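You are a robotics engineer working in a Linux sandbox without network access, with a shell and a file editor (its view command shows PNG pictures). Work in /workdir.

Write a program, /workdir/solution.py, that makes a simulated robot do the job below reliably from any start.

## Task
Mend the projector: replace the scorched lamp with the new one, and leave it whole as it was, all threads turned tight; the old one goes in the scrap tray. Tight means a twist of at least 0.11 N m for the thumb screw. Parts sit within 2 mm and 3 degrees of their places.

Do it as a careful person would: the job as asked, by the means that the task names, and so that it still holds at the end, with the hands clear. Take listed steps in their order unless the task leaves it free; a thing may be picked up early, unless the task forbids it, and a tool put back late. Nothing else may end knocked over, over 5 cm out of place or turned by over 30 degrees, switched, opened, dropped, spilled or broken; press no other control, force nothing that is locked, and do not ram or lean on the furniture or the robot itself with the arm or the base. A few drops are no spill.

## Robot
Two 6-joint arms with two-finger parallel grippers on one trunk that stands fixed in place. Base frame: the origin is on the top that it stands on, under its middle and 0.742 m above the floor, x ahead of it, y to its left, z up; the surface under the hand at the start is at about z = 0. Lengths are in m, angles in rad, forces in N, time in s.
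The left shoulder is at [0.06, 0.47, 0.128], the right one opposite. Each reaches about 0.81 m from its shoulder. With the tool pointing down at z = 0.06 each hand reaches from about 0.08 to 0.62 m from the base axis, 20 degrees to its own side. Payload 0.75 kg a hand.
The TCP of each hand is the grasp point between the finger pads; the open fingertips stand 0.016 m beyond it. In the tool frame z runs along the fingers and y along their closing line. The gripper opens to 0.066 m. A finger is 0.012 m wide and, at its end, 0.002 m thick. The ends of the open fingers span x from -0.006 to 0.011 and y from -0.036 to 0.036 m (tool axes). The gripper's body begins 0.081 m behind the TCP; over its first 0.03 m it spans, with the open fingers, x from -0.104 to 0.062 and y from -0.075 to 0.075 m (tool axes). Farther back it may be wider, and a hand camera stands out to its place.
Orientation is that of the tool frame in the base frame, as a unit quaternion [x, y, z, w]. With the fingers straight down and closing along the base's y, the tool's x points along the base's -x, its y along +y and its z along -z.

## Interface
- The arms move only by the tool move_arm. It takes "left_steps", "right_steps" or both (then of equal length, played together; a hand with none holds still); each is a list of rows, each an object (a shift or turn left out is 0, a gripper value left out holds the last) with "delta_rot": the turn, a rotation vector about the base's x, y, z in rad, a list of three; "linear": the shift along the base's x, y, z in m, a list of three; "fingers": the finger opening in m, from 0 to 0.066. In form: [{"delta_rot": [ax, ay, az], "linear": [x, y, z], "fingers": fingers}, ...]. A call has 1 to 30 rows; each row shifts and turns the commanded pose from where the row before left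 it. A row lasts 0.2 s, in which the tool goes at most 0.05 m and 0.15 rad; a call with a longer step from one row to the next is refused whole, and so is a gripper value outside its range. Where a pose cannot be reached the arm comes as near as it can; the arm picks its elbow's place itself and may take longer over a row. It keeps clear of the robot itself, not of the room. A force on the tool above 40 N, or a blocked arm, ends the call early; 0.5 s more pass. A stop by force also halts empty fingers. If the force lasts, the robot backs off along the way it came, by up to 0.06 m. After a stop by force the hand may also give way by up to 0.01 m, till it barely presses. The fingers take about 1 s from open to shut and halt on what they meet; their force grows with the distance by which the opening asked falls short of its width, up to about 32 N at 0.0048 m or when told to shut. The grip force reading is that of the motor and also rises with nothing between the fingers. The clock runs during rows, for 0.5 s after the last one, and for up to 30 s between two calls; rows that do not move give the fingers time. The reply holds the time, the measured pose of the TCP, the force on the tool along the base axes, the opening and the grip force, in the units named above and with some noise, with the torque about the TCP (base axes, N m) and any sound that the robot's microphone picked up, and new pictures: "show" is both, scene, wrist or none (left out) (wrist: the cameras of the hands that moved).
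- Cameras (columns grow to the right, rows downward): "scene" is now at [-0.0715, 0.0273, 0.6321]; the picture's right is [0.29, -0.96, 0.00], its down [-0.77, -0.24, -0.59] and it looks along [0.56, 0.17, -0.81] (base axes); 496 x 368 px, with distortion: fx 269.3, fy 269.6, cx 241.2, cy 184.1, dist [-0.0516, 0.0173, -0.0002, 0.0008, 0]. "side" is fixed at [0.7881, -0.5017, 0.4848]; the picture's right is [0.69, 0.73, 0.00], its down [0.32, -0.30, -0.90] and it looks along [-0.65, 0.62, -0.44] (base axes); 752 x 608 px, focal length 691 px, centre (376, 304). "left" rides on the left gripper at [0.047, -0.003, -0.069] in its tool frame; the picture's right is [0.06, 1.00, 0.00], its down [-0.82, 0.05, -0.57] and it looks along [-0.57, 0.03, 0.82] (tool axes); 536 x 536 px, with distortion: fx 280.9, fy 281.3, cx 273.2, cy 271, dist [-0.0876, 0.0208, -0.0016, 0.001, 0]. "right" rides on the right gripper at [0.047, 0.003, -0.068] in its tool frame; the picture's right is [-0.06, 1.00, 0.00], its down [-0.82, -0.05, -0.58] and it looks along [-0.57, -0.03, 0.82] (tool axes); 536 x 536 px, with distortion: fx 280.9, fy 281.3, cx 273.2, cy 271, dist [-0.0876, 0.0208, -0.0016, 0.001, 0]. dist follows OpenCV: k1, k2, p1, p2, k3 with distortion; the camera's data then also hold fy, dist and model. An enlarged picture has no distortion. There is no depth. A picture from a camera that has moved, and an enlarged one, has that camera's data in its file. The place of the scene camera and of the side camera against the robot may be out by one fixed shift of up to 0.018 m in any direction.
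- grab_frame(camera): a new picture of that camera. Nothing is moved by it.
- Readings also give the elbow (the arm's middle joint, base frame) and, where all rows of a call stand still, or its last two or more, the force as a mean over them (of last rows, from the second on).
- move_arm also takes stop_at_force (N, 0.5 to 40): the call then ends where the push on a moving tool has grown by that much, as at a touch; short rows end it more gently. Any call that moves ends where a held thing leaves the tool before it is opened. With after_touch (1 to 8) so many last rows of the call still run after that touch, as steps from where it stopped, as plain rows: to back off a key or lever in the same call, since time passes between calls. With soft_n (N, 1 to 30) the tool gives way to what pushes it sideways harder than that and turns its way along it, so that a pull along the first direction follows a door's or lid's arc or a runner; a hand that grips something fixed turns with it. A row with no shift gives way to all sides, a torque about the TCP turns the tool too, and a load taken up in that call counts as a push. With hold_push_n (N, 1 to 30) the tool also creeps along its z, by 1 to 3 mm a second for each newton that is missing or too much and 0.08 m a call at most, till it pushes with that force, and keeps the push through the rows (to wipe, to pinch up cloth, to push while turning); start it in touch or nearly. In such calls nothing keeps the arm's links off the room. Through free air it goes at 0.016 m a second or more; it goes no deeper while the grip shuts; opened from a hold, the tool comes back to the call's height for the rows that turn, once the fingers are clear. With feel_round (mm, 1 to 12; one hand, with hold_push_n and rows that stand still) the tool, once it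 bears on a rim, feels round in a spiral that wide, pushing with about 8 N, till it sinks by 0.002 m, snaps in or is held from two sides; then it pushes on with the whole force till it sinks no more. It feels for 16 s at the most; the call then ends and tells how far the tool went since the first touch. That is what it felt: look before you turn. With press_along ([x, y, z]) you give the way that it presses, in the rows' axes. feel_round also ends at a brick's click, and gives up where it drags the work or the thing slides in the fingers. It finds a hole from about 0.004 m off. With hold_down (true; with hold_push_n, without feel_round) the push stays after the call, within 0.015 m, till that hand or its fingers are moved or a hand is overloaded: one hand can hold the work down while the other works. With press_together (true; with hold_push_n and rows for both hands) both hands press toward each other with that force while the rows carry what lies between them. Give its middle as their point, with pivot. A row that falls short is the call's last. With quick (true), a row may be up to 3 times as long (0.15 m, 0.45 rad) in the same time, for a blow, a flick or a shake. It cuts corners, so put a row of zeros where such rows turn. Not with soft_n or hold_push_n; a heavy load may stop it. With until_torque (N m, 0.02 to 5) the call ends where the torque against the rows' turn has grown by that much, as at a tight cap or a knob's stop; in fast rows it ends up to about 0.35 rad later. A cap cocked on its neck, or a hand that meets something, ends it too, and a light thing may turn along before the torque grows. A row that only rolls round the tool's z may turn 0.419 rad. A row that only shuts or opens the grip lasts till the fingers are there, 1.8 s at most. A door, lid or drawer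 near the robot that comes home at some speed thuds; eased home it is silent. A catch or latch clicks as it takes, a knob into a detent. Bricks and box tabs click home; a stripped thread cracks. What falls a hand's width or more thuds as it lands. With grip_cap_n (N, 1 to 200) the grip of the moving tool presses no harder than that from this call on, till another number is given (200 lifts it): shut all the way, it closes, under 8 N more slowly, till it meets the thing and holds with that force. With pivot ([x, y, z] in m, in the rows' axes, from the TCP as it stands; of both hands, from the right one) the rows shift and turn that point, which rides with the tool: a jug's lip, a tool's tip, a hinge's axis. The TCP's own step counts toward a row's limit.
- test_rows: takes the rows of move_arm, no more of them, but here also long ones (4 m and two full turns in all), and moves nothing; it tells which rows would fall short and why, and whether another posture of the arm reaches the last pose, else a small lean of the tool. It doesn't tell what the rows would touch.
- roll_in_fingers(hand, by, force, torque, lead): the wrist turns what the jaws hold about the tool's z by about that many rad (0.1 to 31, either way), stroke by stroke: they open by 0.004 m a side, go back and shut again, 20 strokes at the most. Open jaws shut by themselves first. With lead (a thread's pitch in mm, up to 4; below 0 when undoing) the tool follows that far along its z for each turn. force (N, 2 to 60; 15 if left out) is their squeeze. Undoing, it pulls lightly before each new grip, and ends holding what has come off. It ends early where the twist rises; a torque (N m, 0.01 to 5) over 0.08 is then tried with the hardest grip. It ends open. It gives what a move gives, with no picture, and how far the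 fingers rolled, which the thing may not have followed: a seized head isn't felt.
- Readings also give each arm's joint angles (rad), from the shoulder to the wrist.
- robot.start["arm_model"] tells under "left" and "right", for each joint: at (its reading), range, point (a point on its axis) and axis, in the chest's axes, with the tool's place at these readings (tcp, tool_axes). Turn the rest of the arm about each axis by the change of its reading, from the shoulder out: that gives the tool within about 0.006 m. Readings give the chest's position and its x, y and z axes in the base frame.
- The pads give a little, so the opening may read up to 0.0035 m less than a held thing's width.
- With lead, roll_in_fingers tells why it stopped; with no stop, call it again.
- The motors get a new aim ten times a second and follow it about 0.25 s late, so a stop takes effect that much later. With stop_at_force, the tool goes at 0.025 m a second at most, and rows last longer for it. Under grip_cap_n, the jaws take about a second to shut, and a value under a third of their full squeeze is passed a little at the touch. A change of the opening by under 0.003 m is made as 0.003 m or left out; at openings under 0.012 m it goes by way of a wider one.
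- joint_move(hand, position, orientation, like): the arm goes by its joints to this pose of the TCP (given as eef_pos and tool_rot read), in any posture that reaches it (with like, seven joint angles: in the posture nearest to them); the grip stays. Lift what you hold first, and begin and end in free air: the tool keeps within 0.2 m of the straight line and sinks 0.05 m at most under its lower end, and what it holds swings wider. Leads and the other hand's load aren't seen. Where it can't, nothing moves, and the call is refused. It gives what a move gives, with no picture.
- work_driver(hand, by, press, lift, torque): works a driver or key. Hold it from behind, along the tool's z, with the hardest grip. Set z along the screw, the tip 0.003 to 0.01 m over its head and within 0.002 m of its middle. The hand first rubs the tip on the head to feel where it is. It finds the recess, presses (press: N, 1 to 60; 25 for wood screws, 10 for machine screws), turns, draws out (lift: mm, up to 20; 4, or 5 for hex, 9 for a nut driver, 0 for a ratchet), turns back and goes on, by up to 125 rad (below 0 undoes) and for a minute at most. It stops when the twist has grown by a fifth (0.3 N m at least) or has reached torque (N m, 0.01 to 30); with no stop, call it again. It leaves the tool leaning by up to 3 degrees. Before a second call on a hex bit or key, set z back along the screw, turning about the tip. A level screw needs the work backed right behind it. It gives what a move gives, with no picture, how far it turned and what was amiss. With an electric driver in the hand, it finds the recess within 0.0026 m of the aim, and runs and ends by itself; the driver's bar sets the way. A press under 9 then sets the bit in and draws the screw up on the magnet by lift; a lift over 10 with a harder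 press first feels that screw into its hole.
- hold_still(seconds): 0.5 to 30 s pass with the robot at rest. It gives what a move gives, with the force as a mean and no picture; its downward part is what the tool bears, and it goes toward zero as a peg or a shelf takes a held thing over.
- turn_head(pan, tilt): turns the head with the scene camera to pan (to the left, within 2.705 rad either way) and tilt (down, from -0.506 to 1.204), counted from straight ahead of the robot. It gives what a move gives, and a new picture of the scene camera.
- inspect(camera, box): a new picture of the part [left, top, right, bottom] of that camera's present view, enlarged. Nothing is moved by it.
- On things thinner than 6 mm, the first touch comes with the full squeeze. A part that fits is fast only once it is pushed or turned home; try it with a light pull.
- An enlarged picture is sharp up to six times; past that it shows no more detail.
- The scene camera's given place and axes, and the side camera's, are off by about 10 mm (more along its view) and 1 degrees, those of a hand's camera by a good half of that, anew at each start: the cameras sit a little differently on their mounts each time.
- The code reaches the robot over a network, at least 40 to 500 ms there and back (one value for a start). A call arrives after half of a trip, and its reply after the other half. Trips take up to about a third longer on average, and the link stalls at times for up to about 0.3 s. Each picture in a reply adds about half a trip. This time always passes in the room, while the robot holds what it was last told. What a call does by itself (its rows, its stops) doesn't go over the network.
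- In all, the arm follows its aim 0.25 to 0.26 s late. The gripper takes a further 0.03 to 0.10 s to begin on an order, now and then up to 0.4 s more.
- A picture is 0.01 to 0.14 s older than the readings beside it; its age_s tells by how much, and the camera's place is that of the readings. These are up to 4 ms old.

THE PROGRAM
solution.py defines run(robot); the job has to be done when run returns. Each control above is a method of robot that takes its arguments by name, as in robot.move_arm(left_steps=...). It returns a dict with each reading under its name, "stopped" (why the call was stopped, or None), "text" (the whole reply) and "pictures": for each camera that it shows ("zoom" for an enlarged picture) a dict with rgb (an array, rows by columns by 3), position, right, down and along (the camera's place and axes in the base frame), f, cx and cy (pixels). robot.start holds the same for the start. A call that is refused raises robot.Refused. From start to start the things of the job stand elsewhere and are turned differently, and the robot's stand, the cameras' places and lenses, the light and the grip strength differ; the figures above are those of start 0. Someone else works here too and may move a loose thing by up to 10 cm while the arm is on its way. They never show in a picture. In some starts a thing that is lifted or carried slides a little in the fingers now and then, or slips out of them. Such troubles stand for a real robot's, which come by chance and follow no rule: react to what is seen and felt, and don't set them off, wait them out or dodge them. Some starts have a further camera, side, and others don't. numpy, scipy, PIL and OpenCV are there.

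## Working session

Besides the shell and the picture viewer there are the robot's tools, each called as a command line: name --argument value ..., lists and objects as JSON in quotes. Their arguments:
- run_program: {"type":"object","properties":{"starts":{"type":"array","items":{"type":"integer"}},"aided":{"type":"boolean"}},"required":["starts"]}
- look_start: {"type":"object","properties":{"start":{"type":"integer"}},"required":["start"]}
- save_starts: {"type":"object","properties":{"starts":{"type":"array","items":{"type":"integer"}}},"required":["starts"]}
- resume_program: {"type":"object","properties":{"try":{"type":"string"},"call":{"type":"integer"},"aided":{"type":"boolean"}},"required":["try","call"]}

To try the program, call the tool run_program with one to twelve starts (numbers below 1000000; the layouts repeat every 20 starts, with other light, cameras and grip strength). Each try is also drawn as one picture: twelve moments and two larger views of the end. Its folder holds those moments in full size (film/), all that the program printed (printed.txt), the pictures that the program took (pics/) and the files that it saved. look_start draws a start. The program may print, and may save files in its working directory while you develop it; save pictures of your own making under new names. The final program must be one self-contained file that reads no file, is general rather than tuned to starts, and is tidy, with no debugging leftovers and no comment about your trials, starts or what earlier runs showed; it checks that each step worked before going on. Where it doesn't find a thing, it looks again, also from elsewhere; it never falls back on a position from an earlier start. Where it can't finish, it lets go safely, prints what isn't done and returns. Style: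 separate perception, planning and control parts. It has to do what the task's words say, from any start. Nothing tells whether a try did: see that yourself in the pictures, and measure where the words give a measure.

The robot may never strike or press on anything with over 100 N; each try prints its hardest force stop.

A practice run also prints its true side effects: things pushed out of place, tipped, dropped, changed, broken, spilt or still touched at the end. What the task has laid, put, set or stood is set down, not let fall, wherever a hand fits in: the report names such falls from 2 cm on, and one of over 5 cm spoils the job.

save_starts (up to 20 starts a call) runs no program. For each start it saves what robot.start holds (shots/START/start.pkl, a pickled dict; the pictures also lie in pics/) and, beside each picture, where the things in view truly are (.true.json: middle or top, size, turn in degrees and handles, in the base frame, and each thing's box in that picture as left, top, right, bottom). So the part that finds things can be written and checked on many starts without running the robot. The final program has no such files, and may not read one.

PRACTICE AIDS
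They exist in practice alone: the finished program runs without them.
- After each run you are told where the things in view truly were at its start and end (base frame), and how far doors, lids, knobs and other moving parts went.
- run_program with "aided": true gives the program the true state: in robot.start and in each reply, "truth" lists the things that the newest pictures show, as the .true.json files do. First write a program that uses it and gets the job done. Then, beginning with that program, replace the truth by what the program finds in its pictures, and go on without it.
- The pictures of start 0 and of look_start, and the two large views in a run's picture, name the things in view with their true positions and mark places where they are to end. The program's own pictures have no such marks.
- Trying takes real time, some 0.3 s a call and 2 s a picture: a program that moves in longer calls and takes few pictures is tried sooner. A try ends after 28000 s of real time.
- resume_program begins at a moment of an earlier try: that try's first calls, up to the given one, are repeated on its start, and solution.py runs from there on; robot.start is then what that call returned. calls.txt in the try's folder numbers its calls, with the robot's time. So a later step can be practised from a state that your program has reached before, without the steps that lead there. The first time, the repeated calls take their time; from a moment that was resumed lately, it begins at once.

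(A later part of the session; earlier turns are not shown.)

```bash
cd /workdir; cat h_tight.py
```

```text
def experiment(job):
    def yaw(arm,side):
        arm.picture()
        c=apply(job.projector.pose,(0,side*SCREW_Y,0))
        t=[t for t in _R[0].last.get('truth',[]) if t['name']=='thumb screw' and abs(t['centre'][1]-c[1])<.03]
        return t and t[0]['yaw']
    for side in (1,-1):
        arm=job.screw_arm(side)
        h=job.screw_height(arm,side)
        for sense,n,size in ((-1,16,.05),(1,17,.05),(-1,16,.05),(1,20,.05)):
            job.grip_screw(arm,side,h,200)
            j0=arm.joints[5];out=[]
            for i in range(n):
                arm.roll(size*sense);tw=arm.twist
                out.append(f'{yaw(arm,side):.0f}:{tw:.2f}')
            print(side,sense,arm.opening,' '.join(out))
            arm.roll(-.03*sense);arm.centre();arm.open(.036);h=job.screw_height(arm,side)
        job.leave_screw(arm)
    raise SystemExit
if k==2: experiment(job)
```

```bash
cd /workdir && for d in runs/052_*; do echo "== $d"; awk '/STEP 8/{f=1} f' $d/dev.txt | grep -E "STEP|  screw|roll" | awk '/STEP/{printf "\n"} $3=="screw"{printf "%s ", $5} $3=="roll"{printf "[%s:%s] ", $4,$6}'; done
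```

```text
== runs/052_start59

25.28 24.83 24.12 23.29 22.56 21.82 21.24 [5.7:-0.15] 20.58 [0.05:0.202] [0.05:0.201] [0.05:0.163] [0.05:0.21] [0.05:0.192] [0.05:0.171] [0.05:0.141] [0.05:0.129] [0.05:0.239] [0.05:0.32] [-0.03:-0.04] 
25.67 25.07 24.3 23.6 22.94 22.24 21.52 [5.69:-0.159] 20.93 [0.05:0.169] [0.05:0.247] [0.05:0.209] [0.05:0.239] [-0.03:-0.09] 
== runs/052_start60

25.12 24.66 24.01 23.22 22.52 21.84 21.09 [5.7:-0.151] 20.66 [0.05:0.084] [0.05:0.114] [0.05:0.121] [0.05:0.218] [0.05:0.238] [0.05:0.209] [-0.03:0.044] 
25.68 24.85 24.29 23.55 22.9 22.2 21.46 [5.69:-0.138] 20.92 [0.05:0.177] [0.05:0.222] [0.05:0.222] [0.05:0.292] [-0.03:-0.018] 
== runs/052_start61

25.14 24.88 24.05 23.32 22.62 21.84 21.18 [5.7:-0.15] 20.64 [0.05:0.223] [0.05:0.187] [0.05:0.06] [0.05:0.101] [0.05:0.082] [0.05:0.175] [0.05:0.262] [0.05:0.194] [-0.03:-0.044] 
25.41 24.97 24.23 23.62 22.87 22.07 21.44 [5.69:-0.155] 20.97 [0.05:0.164] [0.05:0.188] [0.05:0.166] [0.05:0.144] [0.05:0.159] [0.05:0.247] [0.05:0.288] [-0.03:-0.014] 
== runs/052_start62

25.28 24.67 24.05 23.3 22.58 21.88 21.21 [5.69:-0.058] 20.62 [0.05:0.058] [0.05:0.171] [0.05:0.149] [0.05:0.189] [0.05:0.161] [0.05:0.043] [0.05:0.099] [0.05:0.18] [0.05:0.22] [0.05:0.249] [-0.03:-0.09] 
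25.88 25.21 24.5 23.63 23.02 22.26 21.55 [5.69:-0.108] 21.15 [0.05:0.139] [0.05:0.172] [0.05:0.202] [0.05:0.181] [0.05:0.252] [-0.03:0.022] 
== runs/052_start63

24.98 24.6 23.9 23.17 22.45 21.72 21.05 [5.7:-0.139] 20.49 [0.05:0.202] [0.05:0.211] [0.05:0.271] [-0.03:-0.008] 
25.75 25.02 24.22 23.53 22.83 22.07 21.46 [5.7:-0.107] 20.96 [0.05:0.086] [0.05:0.222] [0.05:0.205] [0.05:0.221] [-0.03:-0.023] 
== runs/052_start66

25.13 24.7 24.03 23.24 22.49 21.82 21.15 [5.69:-0.107] 20.6 [0.05:0.205] [0.05:0.18] [0.05:0.247] [-0.03:0.002] 
25.37 24.62 23.86 23.24 22.4 21.79 21.19 [5.68:-0.157] 20.57 [0.05:0.211] [0.05:0.217] [0.05:0.209] [-0.03:-0.07] 
== runs/052_start67

25.0 24.58 23.86 23.1 22.48 21.63 20.94 [5.69:-0.167] 20.46 [0.05:0.179] [0.05:0.185] [0.05:0.24] [0.05:0.159] [0.05:0.163] [0.05:0.192] [0.05:0.237] [0.05:0.264] [-0.03:0.068] 
25.67 25.04 24.29 23.63 22.86 22.24 21.33 [5.69:-0.129] 20.95 [0.05:0.18] [0.05:0.142] [0.05:0.131] [0.05:0.171] [0.05:0.202] [0.05:0.22] [0.05:0.232] [-0.03:0.01] 
== runs/052_start68

25.33 24.76 24.07 23.37 22.55 21.92 21.16 [5.7:-0.125] 20.7 [0.05:0.101] [0.05:0.13] [0.05:0.198] [0.05:0.221] [0.05:0.272] [-0.03:-0.019] 
26.91 25.75 24.33 24.11 23.11 21.96 21.79 [5.7:-0.174] 20.87 [0.05:0.258] [0.05:0.243] [0.05:0.287] [-0.03:0.03] 
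== runs/052_start69

25.3 24.77 24.06 23.43 22.72 21.98 21.25 [5.68:-0.172] 20.89 [0.05:0.229] [0.05:0.218] [0.05:0.238] [-0.03:-0.032] 
25.7 24.96 24.3 23.58 22.85 22.23 21.45 [5.69:-0.095] 21.03 [0.05:0.227] [0.05:0.225] [0.05:0.173] [0.05:0.107] [0.05:0.085] [0.05:0.147] [0.05:0.227] [0.05:0.219] [0.05:0.279] [-0.03:-0.026] 
== runs/052_start70

24.8 24.55 23.9 23.17 22.44 21.66 21.05 [5.71:-0.164] 20.57 [0.05:0.226] [0.05:0.235] [0.05:0.252] [-0.03:-0.044] 
25.75 25.25 24.34 23.64 22.94 22.19 21.57 [5.69:-0.078] 21.11 [0.05:0.173] [0.05:0.189] [0.05:0.199] [0.05:0.249] [-0.03:0.012] 
== runs/052_start71

25.05 24.76 23.99 23.3 22.49 21.83 21.06 [5.7:-0.169] 20.61 [0.05:0.226] [0.05:0.249] [0.05:0.225] [-0.03:-0.073] 
25.57 24.84 24.13 23.43 22.56 21.94 21.15 [5.69:-0.079] 20.69 [0.05:0.144] [0.05:0.062] [0.05:0.172] [0.05:0.187] [0.05:0.237] [0.05:0.28] [-0.03:0.003] 
== runs/052_start72

25.17 24.69 24.13 23.32 22.59 21.96 21.2 [5.69:-0.18] 20.73 [0.05:0.189] [0.05:0.264] [0.05:0.272] [-0.03:0.018] 
25.79 25.07 24.35 23.6 22.92 22.2 21.39 [5.69:-0.174] 21.02 [0.05:0.187] [0.05:0.183] [0.05:0.237] [0.05:0.156] [0.05:0.103] [0.05:0.089] [0.05:0.147] [0.05:0.232] [0.05:0.266] [-0.03:-0.011] 
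```

```bash
cd /workdir && grep -l "0.0[12][0-9]* -[0-9]*:" runs/*/printed.txt | head; for f in $(grep -l "0.0[12][0-9]* -[0-9]*:" runs/*/printed.txt | head -3); do echo $f; cut -c1-330 $f; done; ls runs | cut -c1-3 | uniq | tr '\n' ' '
```

```text
runs/046_start52/printed.txt
runs/046_start52/printed.txt
[74] 1 -1 0.02 -89:-0.15 -87:-0.12 -84:-0.07 -81:-0.09 -78:-0.07 -75:-0.06 -72:-0.05 -69:-0.09 -67:-0.07 -63:-0.01 -61:-0.06 -58:-0.01 -55:-0.07 -53:-0.02 -49:-0.01 -47:-0.04
[114] 1 1 0.02 -50:0.06 -53:0.03 -56:0.05 -59:0.00 -61:0.03 -64:0.05 -68:0.00 -70:0.06 -73:0.05 -76:0.03 -79:0.04 -81:0.08 -84:0.11 -87:0.09 -90:0.13 -93:0.09 -95:0.14
[153] 1 -1 0.02 -94:-0.18 -91:-0.15 -88:-0.11 -85:-0.13 -82:-0.11 -79:-0.05 -76:-0.09 -73:-0.02 -70:0.00 -67:-0.07 -65:-0.06 -62:-0.02 -58:-0.06 -56:0.00 -53:0.02 -50:-0.10
[199] 1 1 0.02 -54:0.05 -57:0.01 -60:-0.00 -63:-0.01 -65:0.02 -68:0.03 -71:0.01 -74:0.02 -77:0.04 -80:0.06 -82:0.05 -85:0.05 -88:0.13 -90:0.12 -93:0.15 -96:0.19 -99:0.18 -101:0.20 -104:0.24 -107:0.26
[249] -1 -1 0.0204 -88:-0.05 -85:-0.06 -82:-0.10 -79:-0.08 -76:-0.05 -73:-0.03 -70:-0.06 -67:-0.03 -65:-0.01 -62:-0.01 -59:-0.04 -56:-0.03 -53:-0.01 -50:-0.04 -47:-0.01 -44:-0.01
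[289] -1 1 0.02 -49:0.02 -52:0.00 -55:0.06 -58:0.01 -60:0.02 -63:0.03 -66:0.02 -69:0.03 -72:0.03 -74:0.02 -77:0.04 -80:0.01 -83:0.07 -85:0.08 -88:0.10 -91:0.10 -91:0.12
[293] undo the left screw: the right screw does not stand in its insert
[339] 1 -1 0.02 -106:-0.20 -106:-0.08 -105:-0.18 -105:-0.15 -105:-0.06 -104:-0.14 -104:-0.21 -101:-0.22 -98:-0.19 -95:-0.14 -92:-0.15 -89:-0.09 -86:-0.09 -84:-0.10 -81:-0.06 -78:-0.08
[380] 1 1 0.02 -81:0.07 -84:0.07 -87:0.09 -89:0.11 -92:0.13 -95:0.15 -97:0.25 -100:0.20 -102:0.28 -105:0.28 -107:0.29 -109:0.30 -112:0.34 -114:0.36 -116:0.38 -118:0.39 -120:0.42
[418] 1 -1 0.02 -120:-0.07 -120:-0.16 -119:-0.23 -118:-0.32 -115:-0.32 -112:-0.30 -110:-0.29 -107:-0.22 -104:-0.23 -101:-0.20 -98:-0.19 -95:-0.18 -92:-0.10 -89:-0.11 -86:-0.09 -83:-0.06
[464] 1 1 0.0204 -86:0.06 -88:0.14 -90:0.10 -93:0.10 -95:0.21 -98:0.16 -100:0.19 -102:0.20 -104:0.27 -107:0.29 -109:0.32 -111:0.37 -113:0.32 -115:0.36 -117:0.36 -119:0.40 -120:0.33 -120:0.28 -121:0.25 -122:0.26
[516] -1 -1 0.02 -89:-0.08 -86:-0.06 -83:-0.05 -80:-0.04 -77:-0.06 -74:0.00 -71:-0.06 -68:-0.05 -65:-0.02 -62:-0.02 -59:-0.01 -56:-0.01 -53:-0.04 -50:-0.07 -48:-0.03 -45:-0.01
[560] -1 1 0.0204 -50:0.06 -53:0.05 -55:0.07 -58:0.04 -61:0.03 -64:0.02 -66:0.01 -69:0.05 -72:-0.00 -75:0.03 -78:0.05 -80:0.08 -83:0.07 -86:0.04 -89:0.13 -91:0.12 -94:0.15
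[601] -1 -1 0.02 -91:-0.09 -88:-0.14 -85:-0.10 -82:-0.08 -79:-0.02 -76:-0.05 -73:-0.03 -70:-0.05 -67:-0.05 -64:-0.06 -61:-0.03 -58:-0.03 -55:-0.00 -52:0.02 -49:-0.01 -46:-0.04
[649] -1 1 0.02 -50:0.06 -53:0.03 -56:0.02 -58:0.05 -61:0.04 -64:0.03 -67:0.03 -69:0.03 -72:0.04 -75:0.04 -77:0.07 -80:0.01 -82:0.06 -85:0.06 -88:0.13 -90:0.12 -92:0.12 -94:0.15 -96:0.18 -97:0.14
[653] undo the left screw: the right screw does not stand in its insert
[697] 1 -1 0.02 -121:-0.23 -121:-0.28 -119:-0.37 -116:-0.34 -113:-0.34 -110:-0.31 -107:-0.23 -105:-0.22 -102:-0.20 -98:-0.18 -96:-0.18 -92:-0.08 -90:-0.11 -86:-0.08 -83:-0.03 -81:-0.07
[737] 1 1 0.02 -83:0.08 -86:0.07 -88:0.13 -90:0.11 -92:0.12 -95:0.16 -97:0.22 -99:0.17 -101:0.21 -104:0.27 -106:0.29 -108:0.30 -110:0.27 -112:0.34 -114:0.37 -116:0.38 -119:0.38
[776] 1 -1 0.02 -119:-0.10 -119:-0.19 -118:-0.32 -117:-0.35 -114:-0.34 -111:-0.30 -108:-0.26 -105:-0.23 -102:-0.22 -99:-0.18 -97:-0.16 -93:-0.18 -91:-0.15 -87:-0.08 -85:-0.09 -81:-0.08
[822] 1 1 0.0204 -84:0.10 -87:0.09 -89:0.16 -91:0.17 -94:0.13 -96:0.21 -99:0.20 -101:0.21 -103:0.26 -106:0.28 -108:0.34 -110:0.29 -112:0.36 -114:0.37 -116:0.37 -117:0.35 -118:0.31 -119:0.31 -120:0.25 -120:0.27
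[873] -1 -1 0.0204 -95:-0.12 -92:-0.14 -90:-0.12 -87:-0.11 -84:-0.08 -81:-0.07 -78:-0.03 -75:-0.05 -72:-0.03 -70:-0.06 -66:-0.02 -64:-0.03 -61:-0.00 -58:-0.03 -55:-0.03 -52:-0.05
[913] -1 1 0.0204 -57:0.03 -60:0.03 -62:0.04 -66:0.03 -68:0.03 -71:0.04 -74:0.02 -77:0.07 -80:0.04 -82:0.08 -85:0.07 -88:0.12 -91:0.13 -93:0.11 -96:0.14 -99:0.20 -101:0.22
[953] -1 -1 0.0204 -99:-0.18 -96:-0.13 -93:-0.11 -91:-0.09 -88:-0.09 -84:-0.07 -82:-0.05 -79:-0.08 -76:-0.05 -73:-0.05 -70:-0.04 -67:-0.07 -64:-0.06 -61:-0.00 -59:-0.02 -56:-0.05
[1000] -1 1 0.02 -59:0.04 -62:0.04 -65:0.05 -68:0.06 -71:0.02 -73:0.00 -76:0.05 -79:0.05 -82:0.05 -85:0.08 -87:0.11 -90:0.13 -93:0.13 -96:0.18 -98:0.19 -101:0.19 -103:0.26 -104:0.19 -104:0.20 -104:0.08
[1006] END t 882 cpu 19
002 003 004 005 006 007 008 009 010 011 012 013 014 015 016 017 018 019 020 021 022 023 024 025 026 027 028 029 030 031 032 033 034 035 036 037 038 039 040 041 042 043 044 045 046 047 048 051 052 
```

```bash
cd /workdir && awk '/STEP 9/{f=1} f' runs/052_start68/dev.txt | sed 's/dq \[[^]]*\]//; s/ sag .*//' | cut -c1-140; echo; grep -h -E "False [01]\.|TWIN|>>>" runs/052_*/dev.txt | grep -v -E "mended|END" | cut -c1-130; echo; for d in runs/052_*; do echo $d $(grep "spot r tray" $d/dev.txt | sed 's/dq .*//; s/  */ /g'); done; for d in runs/052_*; do echo $d $(grep "spot screw" $d/dev.txt | awk '{print $6}'); done; grep -h " met " runs/052_*/dev.txt
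```

```text
 412   724 STEP 9 tighten the right screw
 414   732   travel l [0.266 0.066 0.225] miss [ 1.8  0.5 35.4] 8s
 415   732   spot l cover True 1.00/368 d [-0.1 0.1 -0.2][-0.1 -0.3 -0. ]  local [ 0.8 0.1 -1.4][-0.3 -0.9 -0.2]
 415   732   spot screw -1 1.00/29 [-0.3 -0.5 3. ][ 0.6 -0.5 0. ]
 416   735   travel l [0.268 0.042 0.157] miss [0.9 0.  4.8] 4s
 418   738   spot l projector True 0.72/107 d [-1.8 -1. -1.9][-0.7 -0.7 -0.3]  
 418   738   screw -1 26.91
 421   740   spot l projector True 0.69/102 d [ 0.3 -0.4 0.3][ 0.1 -0.1 0.1]  
 431   758   spot l projector True 0.72/98 d [-0.1 0.6 -0.1][-0.2 -0.1 -0.3]  
 431   758   screw -1 25.75
 439   772   spot l projector True 0.78/105 d [-0.4 0.3 0. ][ 0. -0.1 0.2]  
 439   772   screw -1 24.33
 448   788   spot l projector True 0.73/100 d [ 0.2 -0.6 -0.1][ 0.  0.1 -0.1]  
 448   788   screw -1 24.11
 459   807   spot l projector True 0.75/102 d [-0.4 0.4 -0.1][-0.1 -0.2 0.1]  
 459   807   screw -1 23.11
 469   823   spot l projector True 0.79/106 d [ 0.5 0.9 -0.1][ 0.1 0.2 -0. ]  
 469   823   screw -1 21.96
 478   844   spot l projector True 0.72/97 d [-0.3 -0.9 0. ][ 0.1 0. -0.1]  
 478   844   screw -1 21.79
 482   857    ! move_arm {'stopped': 'stopped in row 27 (left hand): the torque grew by the amount asked; the commanded pose is now the meas
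 482   857   roll 5.7 False -0.174
 486   862   screw -1 20.87
 491   868   roll 0.05 True 0.258
 492   869   roll 0.05 True 0.243
 493   870   roll 0.05 True 0.287
 494   871   roll -0.03 True 0.03
 496   874 STEP 10 take the hands clear
 497   879   travel l [0.33 0.47 0.25] miss [ 1.5  3.3 47.1] 5s
 497   879 >>> The projector is mended.
 497   879 >>> END t 879 cpu 39

 233   482   spot l projector False 0.10/1 d [ 4.9 -5.1 6.5][ 0. -0.  4.6] dq [ 0.1 -0.2  0.4 -0.4 -1.5 -1. ] 
 329   660   spot l projector False 0.00/0 d [-3.1 36.3 5.2][-0. -0.  4.6] dq [ 0.1 -0.1  0.2 -0.4 -1.2 -0.9] 
 195   389   spot l projector False 0.30/3 d [-3.8 -5.9 -5. ][-0.3 -0.3 -4.8] dq [ 2.4  0.3  0.5 -4.8 -2.8 -1.3] 
 288   560   spot l projector False 0.00/0 d [0. 0. 0.][0. 0. 0.] dq [ 2.3  0.4  0.2 -4.8 -2.7 -1.4] 
 237   472   spot l projector False 0.35/6 d [ -2.2 -16.2 -10.6][0.5 0.1 0. ] dq [-1.7 -0.9  0.8  5.3 -1.  -2. ] 
 327   640   spot l projector False 0.76/32 d [-2.1 10.3 8.7][-2.2 -0. -0.5] dq [-1.6 -0.9  0.7  5.5 -0.9 -1.8] 
 329   643   spot l projector False 0.53/8 d [ 1.8 -0.  1. ][-0.3 -0.  0.5] dq [-1.6 -0.9  0.7  5.5 -0.9 -1.8] 
 331   645   spot l projector False 0.09/4 d [-8. -2.6 -0.5][ 0.4 -0.  5. ] dq [-1.6 -0.9  0.7  5.5 -0.9 -1.8] 
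 221   380   spot l projector False 0.21/0 d [ 5.2 -22.1  5.2][-0.  0.  4.6] dq [ 0.4  0.3  0.1  0.2 -0.  -0.6] 
 306   524   spot l projector False 0.03/0 d [-0.1 -0.7 1.2][ 0. -0. -4.6] dq [ 0.3  0.3  0.2  0.2  0.1 -0.5] 
 248   406   spot l projector False 0.30/8 d [-1.4 1.3 -0. ][ 0.2 0.1 -0.1] dq [ 2.3  0.4  0.3 -4.7 -1.5  4.9] 
 342   540   spot l projector False 0.77/31 d [-0.4 0.1 0.2][ 0.1 -0. -0.1] dq [ 3.1  0.3  0.4 -4.8 -1.5  5.9] 
 344   542   spot l projector False 0.47/5 d [-0.2 0. -0.1][-0. 0. 0.] dq [ 3.1  0.3  0.4 -4.8 -1.5  5.9] 
 216   385   spot l projector False 0.28/7 d [-3.5 23.7 16.2][-1.6 -0.1 -4.6] dq [ 1.8  0.2  0.6 -4.3 -0.3 -0.5] 
 306   550   spot l projector False 0.73/19 d [-0.1 0.2 -0.1][-0. 0. 0.] dq [ 1.8 -0.1  1.  -4.3 -0.5 -0.5] 
 308   552   spot l projector False 0.25/1 d [ 0.  0.7 -0.1][-0. 0. 0.] dq [ 1.8 -0.1  1.  -4.3 -0.5 -0.5] 
 231   402   spot l projector False 0.10/0 d [-0. -0.6 1.1][ 0. -0. -0.] dq [-0.2 -0.1  0.6  1.8 -0.6  0.9] 
 323   552   spot l projector False 0.50/1 d [-0.  2.2 -0.4][-0.1 0.  0.1] dq [-0.4 -0.1  0.5  2.1 -0.4  0.9] 
 325   553   spot l projector False 0.04/1 d [ -1.1 -25.7 -6.2][-0.  0.  4.6] dq [-0.4 -0.1  0.5  2.1 -0.4  0.9] 
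 239   455   spot l projector False 0.00/0 d [0. 0. 0.][0. 0. 0.] dq [-0.7  0.1  0.   1.4 -1.3  3. ] 
 236   465   spot l projector False 0.00/0 d [0. 0. 0.][0. 0. 0.] dq [-0.6 -0.2  0.5  1.6 -0.7  1.6] 
 267   528   spot r tray False 1.00/16 d [-1. -0. -2.][-0.2 -0. -0.2] dq [ 2.2  0.5  0.  -4.2 -0.6 -1.3] 
 337   656   spot l projector False 0.00/0 d [0. 0. 0.][0. 0. 0.] dq [-0.7 -0.2  0.3  1.8 -0.5  1.7] 
 227   402   spot l projector False 0.37/10 d [-1.6 0.4 -0.5][ 0.4 -0. -4.6] dq [ 1.5  0.2  0.1 -2.6  1.4  0.2] 
 319   548   spot l projector False 0.12/3 d [ -1.4 -31.6  4.8][0.6 0. 0.8] dq [ 1.5  0.3 -0.  -2.5  1.6  0.3] 

runs/052_start59 244 508 spot r tray True 1.00/121 d [-7.1 2.3 -2.7][-0.8 -0.3 3.3] 263 546 spot r tray True 1.00/66 d [-1.7 -0. -2.5][-0.6 -0. -0.5]
runs/052_start60 207 415 spot r tray True 1.00/125 d [-1.7 -4.2 -4.2][-0.7 -0.1 2.4] 227 451 spot r tray True 1.00/62 d [ 0.3 1.8 -4. ][-0.6 0. -0.5]
runs/052_start61 249 499 spot r tray True 1.00/123 d [-11.9 21.5 -2.1][-0.6 -0.6 2.1] 266 534 spot r tray True 1.00/38 d [-2. 0. -1.7][-0.3 0. -0.4]
runs/052_start62 236 435 spot r tray True 1.00/107 d [-1.8 17.3 -2.5][0.3 0.1 1.9] 252 463 spot r tray True 1.00/48 d [ 2.7 0. -1.8][ 0. -0. -0.5]
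runs/052_start63 232 403 spot r tray True 1.00/127 d [ 3.3 6.6 -2.2][-0.6 -0.7 1.9] 251 433 spot r tray True 1.00/70 d [-2. 1.2 -2.4][-0.7 -0. -0. ]
runs/052_start66 262 454 spot r tray True 1.00/118 d [-5.1 7.4 -1.9][-0.5 -0.6 1.4] 281 484 spot r tray True 1.00/36 d [-2.4 -0. -0.3][-0.3 -0. -0.7]
runs/052_start67 260 429 spot r tray True 1.00/128 d [-3.7 -5. -3.6][-0.8 -0.2 1.5] 277 456 spot r tray True 1.00/75 d [-1.2 2.9 -3.2][-0.7 -0.1 -0.3]
runs/052_start68 228 411 spot r tray True 1.00/145 d [-1.4 14. -2.7][ 0.4 -1.2 -0.9] 251 449 spot r tray True 1.00/41 d [-5.9 -4.4 -2.5][-0.6 -0. 2.1]
runs/052_start69 242 425 spot r tray True 1.00/136 d [ 1.1 6.1 -1.9][-0.6 0. 2.6] 260 456 spot r tray True 1.00/47 d [ 0.1 0.6 -2.3][-0.4 0. -0.4]
runs/052_start70 251 481 spot r tray True 1.00/121 d [-15.4 5.3 -1.4][-0.8 -0. 2.9] 268 514 spot r tray True 1.00/74 d [-0.1 2.6 -1.2][-0.5 -0.2 -0.3]
runs/052_start71 248 492 spot r tray True 1.00/126 d [-6. -1. -2.9][-0.8 -0.3 0.4] 267 528 spot r tray False 1.00/16 d [-1. -0. -2.][-0.2 -0. -0.2]
runs/052_start72 238 425 spot r tray True 1.00/128 d [ 1.9 8.2 -3.2][-0.8 -0.3 1.7] 256 456 spot r tray True 1.00/49 d [-0.1 2.3 -2.4][-0.3 0. -0.5]
runs/052_start59 0.87/25 0.96/23 1.00/28 1.00/28 0.95/28 1.00/26
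runs/052_start60 0.96/25 0.96/27 1.00/27 1.00/28 0.96/27 1.00/28
runs/052_start61 1.00/26 0.88/23 0.96/26 1.00/28 0.96/25 0.92/24
runs/052_start62 0.77/20 0.87/24 1.00/28 1.00/29 0.81/21 0.95/27
runs/052_start63 0.88/21 0.88/23 1.00/28 1.00/28 1.00/26 0.85/22
runs/052_start66 0.81/21 0.92/22 1.00/28 1.00/29 0.81/21 1.00/25
runs/052_start67 0.85/23 1.00/30 1.00/28 1.00/29 0.86/24 1.00/30
runs/052_start68 1.00/26 1.00/28 1.00/28 1.00/29 0.86/24 1.00/29
runs/052_start69 0.96/24 0.84/22 1.00/27 1.00/29 0.86/24 0.86/23
runs/052_start70 0.86/25 0.83/20 1.00/27 1.00/29 0.94/28 0.96/23
runs/052_start71 0.96/24 1.00/24 1.00/27 1.00/29 1.00/26 1.00/26
runs/052_start72 0.92/23 1.00/29 1.00/28 1.00/29 0.92/24 1.00/29
 347   685   met 13 [[0.2, 0.2, -0.5], [0.8, 0.2, -0.4]]
 302   579   met 9 [[-0.7, -0.5, 1.0], [-0.6, -0.5, 0.9]]
 347   668   met 9 [[-0.7, 0.1, -0.2], [-0.4, 0.1, 0.2]]
 314   569   met 5 [[0.7, 0.4, -0.4], [0.5, 0.4, -0.2]]
 320   538   met 10 [[1.0, -0.9, 0.1], [0.5, -0.9, -0.8]]
 372   601   met 11 [[-0.9, -0.3, -1.3], [-0.4, -0.3, -1.6]]
 358   556   met 9 [[-0.2, 0.2, -0.4], [-0.3, 0.2, -0.9]]
 325   571   met 13 [[0.7, 0.8, -0.3], [0.8, 0.8, 0.2]]
 337   568   met 8 [[-0.0, 0.1, 1.1], [-0.1, 0.1, 0.7]]
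 361   653   met 21 [[1.0, 1.6, -1.0], [0.5, 1.6, -0.6]]
 346   670   met 5 [[0.5, 0.4, -1.1], [0.3, 0.4, -0.9]]
 334   566   met 11 [[0.1, 0.5, 0.1], [0.2, 0.5, 0.0]]
```

run_program --starts '[73,74,75,76,77,78,79,80,81,82,83,84]'

```text
start 73: the program ran to its end; ended at 839 s after 541 calls; force stops 0; side effects: none; picture: runs/053_start73/film.png
truly, at the start (base frame, m): lamp cover middle [0.221, -0.052, 0.115], turned -90.0 degrees; new lamp middle [0.08, 0.242, 0.03], turned -12.0 degrees; thumb screw middle [0.221, 0.004, 0.113], turned -90.0 degrees; thumb screw middle [0.221, -0.108, 0.113], turned -90.0 degrees; scrap tray top [0.24, -0.31, 0.004], turned -90.0 degrees; white projector middle [0.25, 0.0, 0.054], turned -90.0 degrees; scrap tray middle [0.24, -0.31, 0.014], turned -90.0 degrees; leaflet middle [0.559, 0.127, 0.133], turned -77.0 degrees
truly, at the end (base frame, m): lamp cover middle [0.221, -0.052, 0.115], turned -90.0 degrees; new lamp middle [0.221, -0.052, 0.065], turned -90.0 degrees; thumb screw middle [0.221, 0.004, 0.113], turned -55.0 degrees; thumb screw middle [0.221, -0.108, 0.113], turned -22.0 degrees; scorched lamp middle [0.243, -0.31, 0.043], turned -91.0 degrees; scrap tray top [0.24, -0.31, 0.004], turned -90.0 degrees; scrap tray middle [0.24, -0.31, 0.014], turned -90.0 degrees; coiled network cable middle [0.61, -0.52, 0.01], turned -50.0 degrees; slide clicker middle [0.63, 0.58, 0.009], turned -65.0 degrees; leaflet middle [0.559, 0.127, 0.133], turned -77.0 degrees
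[279] put the new lamp in: the new lamp is not where it should be
[541] The projector is mended.
[541] END t 839 cpu 33

start 74: the program ran to its end; ended at 800 s after 501 calls; force stops 0; side effects: none; picture: runs/053_start74/film.png
truly, at the start (base frame, m): lamp cover middle [0.271, -0.002, 0.115], turned -90.0 degrees; new lamp middle [0.249, 0.395, 0.03], turned 32.0 degrees; thumb screw middle [0.271, 0.054, 0.113], turned -90.0 degrees; thumb screw middle [0.271, -0.058, 0.113], turned -90.0 degrees; scrap tray top [0.29, -0.26, 0.004], turned -90.0 degrees; white projector middle [0.301, 0.05, 0.054], turned -90.0 degrees; scrap tray middle [0.29, -0.26, 0.014], turned -90.0 degrees; leaflet middle [0.612, 0.078, 0.133], turned -104.0 degrees
truly, at the end (base frame, m): lamp cover middle [0.271, -0.002, 0.115], turned -90.0 degrees; new lamp middle [0.271, -0.002, 0.065], turned -90.0 degrees; thumb screw middle [0.271, 0.054, 0.113], turned -22.0 degrees; thumb screw middle [0.271, -0.058, 0.113], turned -14.0 degrees; scorched lamp middle [0.292, -0.261, 0.043], turned -90.0 degrees; scrap tray top [0.29, -0.26, 0.004], turned -90.0 degrees; scrap tray middle [0.29, -0.26, 0.014], turned -90.0 degrees; coiled network cable middle [0.66, -0.47, 0.01], turned -50.0 degrees
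[501] The projector is mended.
[501] END t 800 cpu 29

start 75: the program ran to its end; ended at 970 s after 517 calls; force stops 0; side effects: none; picture: runs/053_start75/film.png
truly, at the start (base frame, m): lamp cover middle [0.221, 0.048, 0.115], turned -90.0 degrees; new lamp middle [0.241, 0.336, 0.03], turned -115.0 degrees; thumb screw middle [0.221, 0.104, 0.113], turned -90.0 degrees; thumb screw middle [0.221, -0.008, 0.113], turned -90.0 degrees; scrap tray top [0.24, -0.21, 0.004], turned -90.0 degrees; white projector middle [0.251, 0.1, 0.054], turned -90.0 degrees; leaflet middle [0.579, 0.23, 0.133], turned -88.0 degrees; scrap tray middle [0.24, -0.21, 0.014], turned -90.0 degrees
truly, at the end (base frame, m): lamp cover middle [0.221, 0.048, 0.115], turned -89.0 degrees; new lamp middle [0.221, 0.048, 0.065], turned -90.0 degrees; thumb screw middle [0.221, 0.104, 0.113], turned -31.0 degrees; thumb screw middle [0.221, -0.008, 0.113], turned -57.0 degrees; scorched lamp middle [0.243, -0.212, 0.043], turned -92.0 degrees; scrap tray middle [0.24, -0.21, 0.014], turned -90.0 degrees; coiled network cable middle [0.61, -0.42, 0.01], turned -50.0 degrees; leaflet middle [0.579, 0.23, 0.133], turned -88.0 degrees; white projector middle [0.25, 0.1, 0.054], turned -90.0 degrees; slide clicker middle [0.63, 0.68, 0.009], turned -65.0 degrees
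[517] The projector is mended.
[517] END t 970 cpu 29

start 76: the program ran to its end; ended at 915 s after 537 calls; force stops 0; side effects: none; picture: runs/053_start76/film.png
truly, at the start (base frame, m): lamp cover middle [0.171, -0.002, 0.115], turned -90.0 degrees; new lamp middle [0.238, 0.329, 0.03], turned 46.0 degrees; thumb screw middle [0.171, 0.054, 0.113], turned -90.0 degrees; thumb screw middle [0.171, -0.058, 0.113], turned -90.0 degrees; scrap tray top [0.19, -0.26, 0.004], turned -90.0 degrees; white projector middle [0.201, 0.05, 0.054], turned -90.0 degrees; leaflet middle [0.506, -0.065, 0.133], turned -81.0 degrees; scrap tray middle [0.19, -0.26, 0.014], turned -90.0 degrees
truly, at the end (base frame, m): lamp cover middle [0.171, -0.002, 0.115], turned -90.0 degrees; new lamp middle [0.171, -0.002, 0.065], turned -90.0 degrees; thumb screw middle [0.171, 0.054, 0.113], turned -42.0 degrees; thumb screw middle [0.171, -0.058, 0.113], turned -14.0 degrees; scorched lamp middle [0.191, -0.258, 0.043], turned -91.0 degrees; scrap tray top [0.19, -0.26, 0.004], turned -90.0 degrees; coiled network cable middle [0.56, -0.47, 0.01], turned -50.0 degrees; scrap tray middle [0.19, -0.26, 0.014], turned -90.0 degrees; slide clicker middle [0.58, 0.63, 0.009], turned -65.0 degrees
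[537] The projector is mended.
[537] END t 915 cpu 35

start 77: the program ran to its end; ended at 615 s after 301 calls; force stops 0; side effects: none; picture: runs/053_start77/film.png
truly, at the start (base frame, m): lamp cover middle [0.221, -0.002, 0.115], turned -90.0 degrees; new lamp middle [0.302, 0.304, 0.03], turned 26.0 degrees; thumb screw middle [0.221, 0.054, 0.113], turned -90.0 degrees; thumb screw middle [0.221, -0.058, 0.113], turned -90.0 degrees; scrap tray top [0.24, -0.26, 0.004], turned -90.0 degrees; white projector middle [0.251, 0.05, 0.054], turned -90.0 degrees; leaflet middle [0.513, 0.046, 0.133], turned -91.0 degrees; scrap tray middle [0.24, -0.26, 0.014], turned -90.0 degrees
truly, at the end (base frame, m): lamp cover middle [0.178, 0.168, 0.12], turned -135.0 degrees; new lamp middle [0.303, 0.33, 0.039], turned 0.0 degrees; thumb screw middle [0.216, 0.208, 0.117], turned -48.0 degrees; thumb screw middle [0.137, 0.129, 0.117], turned -43.0 degrees; scorched lamp middle [0.221, -0.003, 0.065], turned -90.0 degrees; scrap tray top [0.24, -0.26, 0.004], turned -90.0 degrees; scrap tray middle [0.24, -0.26, 0.014], turned -90.0 degrees; coiled network cable middle [0.61, -0.47, 0.01], turned -50.0 degrees; slide clicker middle [0.63, 0.63, 0.009], turned -65.0 degrees
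[269] put the old lamp in the tray: the old lamp slipped from the fingers
[288] put the old lamp in the tray: the right hand cannot get over the old lamp
[290] put the old lamp in the tray: the right hand cannot get over the old lamp
[294] put the old lamp in the tray: the right hand cannot get over the old lamp
[298] put the old lamp in the tray: the right hand cannot get over the old lamp
[301] Not done: put the old lamp in the tray; put the new lamp in; put the cover back; tighten the left screw; tighten the right screw; take the hands clear
[301] END t 615 cpu 37

start 78: the program ran to its end; ended at 51 s after 16 calls; force stops 0; side effects: none; picture: runs/053_start78/film.png
truly, at the start (base frame, m): lamp cover middle [0.171, 0.048, 0.115], turned -90.0 degrees; new lamp middle [-0.017, 0.273, 0.03], turned -76.0 degrees; thumb screw middle [0.171, 0.104, 0.113], turned -90.0 degrees; thumb screw middle [0.171, -0.008, 0.113], turned -90.0 degrees; scrap tray top [0.19, -0.21, 0.004], turned -90.0 degrees; white projector middle [0.201, 0.1, 0.054], turned -90.0 degrees; leaflet middle [0.498, 0.157, 0.133], turned -102.0 degrees; scrap tray middle [0.19, -0.21, 0.014], turned -90.0 degrees; slide clicker middle [0.58, 0.68, 0.009], turned -65.0 degrees
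truly, at the end (base frame, m): lamp cover middle [0.171, 0.048, 0.115], turned -90.0 degrees; new lamp middle [-0.017, 0.273, 0.03], turned -76.0 degrees; thumb screw middle [0.171, 0.104, 0.113], turned -90.0 degrees; thumb screw middle [0.171, -0.008, 0.113], turned -90.0 degrees; scrap tray top [0.19, -0.21, 0.004], turned -90.0 degrees; coiled network cable middle [0.56, -0.42, 0.01], turned -50.0 degrees; scrap tray middle [0.19, -0.21, 0.014], turned -90.0 degrees; leaflet middle [0.498, 0.157, 0.133], turned -102.0 degrees; slide clicker middle [0.58, 0.68, 0.009], turned -65.0 degrees; white projector middle [0.201, 0.1, 0.054], turned -90.0 degrees
[15] stand the new lamp up: the left hand cannot get over the new lamp
[15] stand the new lamp up: the left hand cannot get over the new lamp
[15] stand the new lamp up: the left hand cannot get over the new lamp
[15] stand the new lamp up: the left hand cannot get over the new lamp
[15] stand the new lamp up: the left hand cannot get over the new lamp
[16] Not done: stand the new lamp up; undo the left screw; undo the right screw; take the cover off; put the old lamp in the tray; put the new lamp in; put the cover back; tighten the left screw; tighten the right screw; take the hands clear
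[16] END t 51 cpu 18

start 79: the program ran to its end; ended at 948 s after 526 calls; force stops 0; side effects: none; picture: runs/053_start79/film.png
truly, at the start (base frame, m): lamp cover middle [0.271, -0.052, 0.115], turned -90.0 degrees; new lamp middle [0.082, 0.208, 0.03], turned -18.0 degrees; thumb screw middle [0.271, 0.004, 0.113], turned -90.0 degrees; thumb screw middle [0.271, -0.108, 0.113], turned -90.0 degrees; scrap tray top [0.29, -0.31, 0.004], turned -90.0 degrees; white projector middle [0.3, 0.0, 0.054], turned -90.0 degrees; scrap tray middle [0.29, -0.31, 0.014], turned -90.0 degrees; leaflet middle [0.604, -0.129, 0.133], turned -75.0 degrees
truly, at the end (base frame, m): lamp cover middle [0.271, -0.053, 0.115], turned -90.0 degrees; new lamp middle [0.271, -0.052, 0.065], turned -90.0 degrees; thumb screw middle [0.271, 0.004, 0.113], turned -48.0 degrees; thumb screw middle [0.271, -0.108, 0.113], turned -53.0 degrees; scorched lamp middle [0.292, -0.314, 0.043], turned -91.0 degrees; scrap tray top [0.29, -0.31, 0.004], turned -90.0 degrees; scrap tray middle [0.29, -0.31, 0.014], turned -90.0 degrees; coiled network cable middle [0.66, -0.52, 0.01], turned -50.0 degrees; slide clicker middle [0.68, 0.58, 0.009], turned -65.0 degrees
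[526] The projector is mended.
[526] END t 948 cpu 29

start 80: the program ran to its end; ended at 798 s after 501 calls; force stops 0; side effects: none; picture: runs/053_start80/film.png
truly, at the start (base frame, m): lamp cover middle [0.271, 0.048, 0.115], turned -90.0 degrees; new lamp middle [0.224, 0.399, 0.03], turned 139.0 degrees; thumb screw middle [0.271, 0.104, 0.113], turned -90.0 degrees; thumb screw middle [0.271, -0.008, 0.113], turned -90.0 degrees; scrap tray top [0.29, -0.21, 0.004], turned -90.0 degrees; white projector middle [0.301, 0.1, 0.054], turned -90.0 degrees; scrap tray middle [0.29, -0.21, 0.014], turned -90.0 degrees; leaflet middle [0.566, 0.049, 0.133], turned -92.0 degrees
truly, at the end (base frame, m): lamp cover middle [0.271, 0.048, 0.115], turned -91.0 degrees; new lamp middle [0.271, 0.048, 0.065], turned -90.0 degrees; thumb screw middle [0.271, 0.104, 0.113], turned -24.0 degrees; thumb screw middle [0.271, -0.008, 0.113], turned -3.0 degrees; scorched lamp middle [0.293, -0.211, 0.043], turned -91.0 degrees; scrap tray top [0.29, -0.21, 0.004], turned -90.0 degrees; scrap tray middle [0.29, -0.21, 0.014], turned -90.0 degrees; white projector middle [0.3, 0.1, 0.054], turned -90.0 degrees; coiled network cable middle [0.66, -0.42, 0.01], turned -50.0 degrees
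[501] The projector is mended.
[501] END t 798 cpu 31

start 81: the program ran to its end; ended at 811 s after 508 calls; force stops 0; side effects: none; picture: runs/053_start81/film.png
truly, at the start (base frame, m): lamp cover middle [0.171, -0.002, 0.115], turned -90.0 degrees; new lamp middle [0.2, 0.376, 0.03], turned -75.0 degrees; thumb screw middle [0.171, 0.054, 0.113], turned -90.0 degrees; thumb screw middle [0.171, -0.058, 0.113], turned -90.0 degrees; scrap tray top [0.19, -0.26, 0.004], turned -90.0 degrees; leaflet middle [0.512, 0.131, 0.133], turned -94.0 degrees; white projector middle [0.201, 0.05, 0.054], turned -90.0 degrees; scrap tray middle [0.19, -0.26, 0.014], turned -90.0 degrees
truly, at the end (base frame, m): lamp cover middle [0.172, -0.002, 0.115], turned -90.0 degrees; new lamp middle [0.171, -0.002, 0.065], turned -90.0 degrees; thumb screw middle [0.171, 0.054, 0.113], turned -14.0 degrees; thumb screw middle [0.171, -0.058, 0.113], turned -23.0 degrees; scorched lamp middle [0.209, -0.27, 0.043], turned -91.0 degrees; scrap tray top [0.19, -0.26, 0.004], turned -90.0 degrees; coiled network cable middle [0.56, -0.47, 0.01], turned -50.0 degrees; scrap tray middle [0.19, -0.26, 0.014], turned -90.0 degrees; slide clicker middle [0.58, 0.63, 0.009], turned -65.0 degrees; leaflet middle [0.512, 0.131, 0.133], turned -94.0 degrees
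[508] The projector is mended.
[508] END t 811 cpu 31

start 82: the program ran to its end; ended at 945 s after 583 calls; force stops 0; side effects: none; picture: runs/053_start82/film.png
truly, at the start (base frame, m): lamp cover middle [0.221, 0.048, 0.115], turned -90.0 degrees; new lamp middle [0.289, 0.446, 0.03], turned 122.0 degrees; thumb screw middle [0.221, 0.104, 0.113], turned -90.0 degrees; thumb screw middle [0.221, -0.008, 0.113], turned -90.0 degrees; scrap tray top [0.24, -0.21, 0.004], turned -90.0 degrees; white projector middle [0.25, 0.1, 0.054], turned -90.0 degrees; scrap tray middle [0.24, -0.21, 0.014], turned -90.0 degrees; leaflet middle [0.558, 0.119, 0.133], turned -79.0 degrees
truly, at the end (base frame, m): lamp cover middle [0.221, 0.048, 0.115], turned -91.0 degrees; new lamp middle [0.221, 0.048, 0.065], turned -90.0 degrees; thumb screw middle [0.221, 0.104, 0.113], turned -7.0 degrees; thumb screw middle [0.221, -0.008, 0.113], turned -21.0 degrees; scorched lamp middle [0.241, -0.209, 0.043], turned -91.0 degrees; scrap tray top [0.24, -0.21, 0.004], turned -90.0 degrees; scrap tray middle [0.24, -0.21, 0.014], turned -90.0 degrees; coiled network cable middle [0.61, -0.42, 0.01], turned -50.0 degrees; white projector middle [0.25, 0.1, 0.054], turned -90.0 degrees; slide clicker middle [0.63, 0.68, 0.009], turned -65.0 degrees; leaflet middle [0.558, 0.119, 0.133], turned -79.0 degrees
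[229] take the cover off: the cover slipped from the fingers
[300] put the new lamp in: the new lamp slipped from the fingers
[583] The projector is mended.
[583] END t 945 cpu 43

start 83: the program ran to its end; ended at 143 s after 61 calls; force stops 0; side effects: none; picture: runs/053_start83/film.png
truly, at the start (base frame, m): lamp cover middle [0.221, -0.002, 0.115], turned -90.0 degrees; new lamp middle [0.271, 0.329, 0.03], turned 172.0 degrees; thumb screw middle [0.221, 0.054, 0.113], turned -90.0 degrees; thumb screw middle [0.221, -0.058, 0.113], turned -90.0 degrees; scrap tray top [0.24, -0.26, 0.004], turned -90.0 degrees; white projector middle [0.25, 0.05, 0.054], turned -90.0 degrees; leaflet middle [0.513, 0.073, 0.133], turned -93.0 degrees; scrap tray middle [0.24, -0.26, 0.014], turned -90.0 degrees
truly, at the end (base frame, m): lamp cover middle [0.221, -0.002, 0.115], turned -90.0 degrees; new lamp middle [0.208, 0.337, 0.03], turned 170.0 degrees; thumb screw middle [0.221, 0.054, 0.113], turned -90.0 degrees; thumb screw middle [0.221, -0.058, 0.113], turned -90.0 degrees; scrap tray top [0.24, -0.26, 0.004], turned -90.0 degrees; scrap tray middle [0.24, -0.26, 0.014], turned -90.0 degrees; coiled network cable middle [0.61, -0.47, 0.01], turned -50.0 degrees; slide clicker middle [0.63, 0.63, 0.009], turned -65.0 degrees
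[13] stand the new lamp up: the new lamp is not where it should be
[23] stand the new lamp up: the left arm was stopped on its way
[35] stand the new lamp up: the left arm was stopped on its way
[47] stand the new lamp up: the left arm was stopped on its way
[57] stand the new lamp up: the left arm was stopped on its way
[61] Not done: stand the new lamp up; undo the left screw; undo the right screw; take the cover off; put the old lamp in the tray; put the new lamp in; put the cover back; tighten the left screw; tighten the right screw; take the hands clear
[61] END t 143 cpu 16

start 84: the program ran to its end; ended at 1004 s after 571 calls; force stops 0; side effects: none; picture: runs/053_start84/film.png
truly, at the start (base frame, m): lamp cover middle [0.271, -0.052, 0.115], turned -90.0 degrees; new lamp middle [0.211, 0.266, 0.03], turned 37.0 degrees; thumb screw middle [0.271, 0.004, 0.113], turned -90.0 degrees; thumb screw middle [0.271, -0.108, 0.113], turned -90.0 degrees; scrap tray top [0.29, -0.31, 0.004], turned -90.0 degrees; white projector middle [0.3, 0.0, 0.054], turned -90.0 degrees; leaflet middle [0.551, 0.055, 0.133], turned -96.0 degrees; scrap tray middle [0.29, -0.31, 0.014], turned -90.0 degrees
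truly, at the end (base frame, m): lamp cover middle [0.266, -0.044, 0.115], turned -93.0 degrees; new lamp middle [0.267, -0.044, 0.065], turned -92.0 degrees; thumb screw middle [0.268, 0.012, 0.113], turned -19.0 degrees; thumb screw middle [0.265, -0.1, 0.113], turned -31.0 degrees; scorched lamp middle [0.294, -0.313, 0.043], turned -90.0 degrees; scrap tray top [0.29, -0.31, 0.004], turned -90.0 degrees; scrap tray middle [0.29, -0.31, 0.014], turned -90.0 degrees; coiled network cable middle [0.66, -0.52, 0.01], turned -50.0 degrees; slide clicker middle [0.68, 0.58, 0.009], turned -65.0 degrees
[12] stand the new lamp up: the new lamp is not where it should be
[571] The projector is mended.
[571] END t 1004 cpu 33
```

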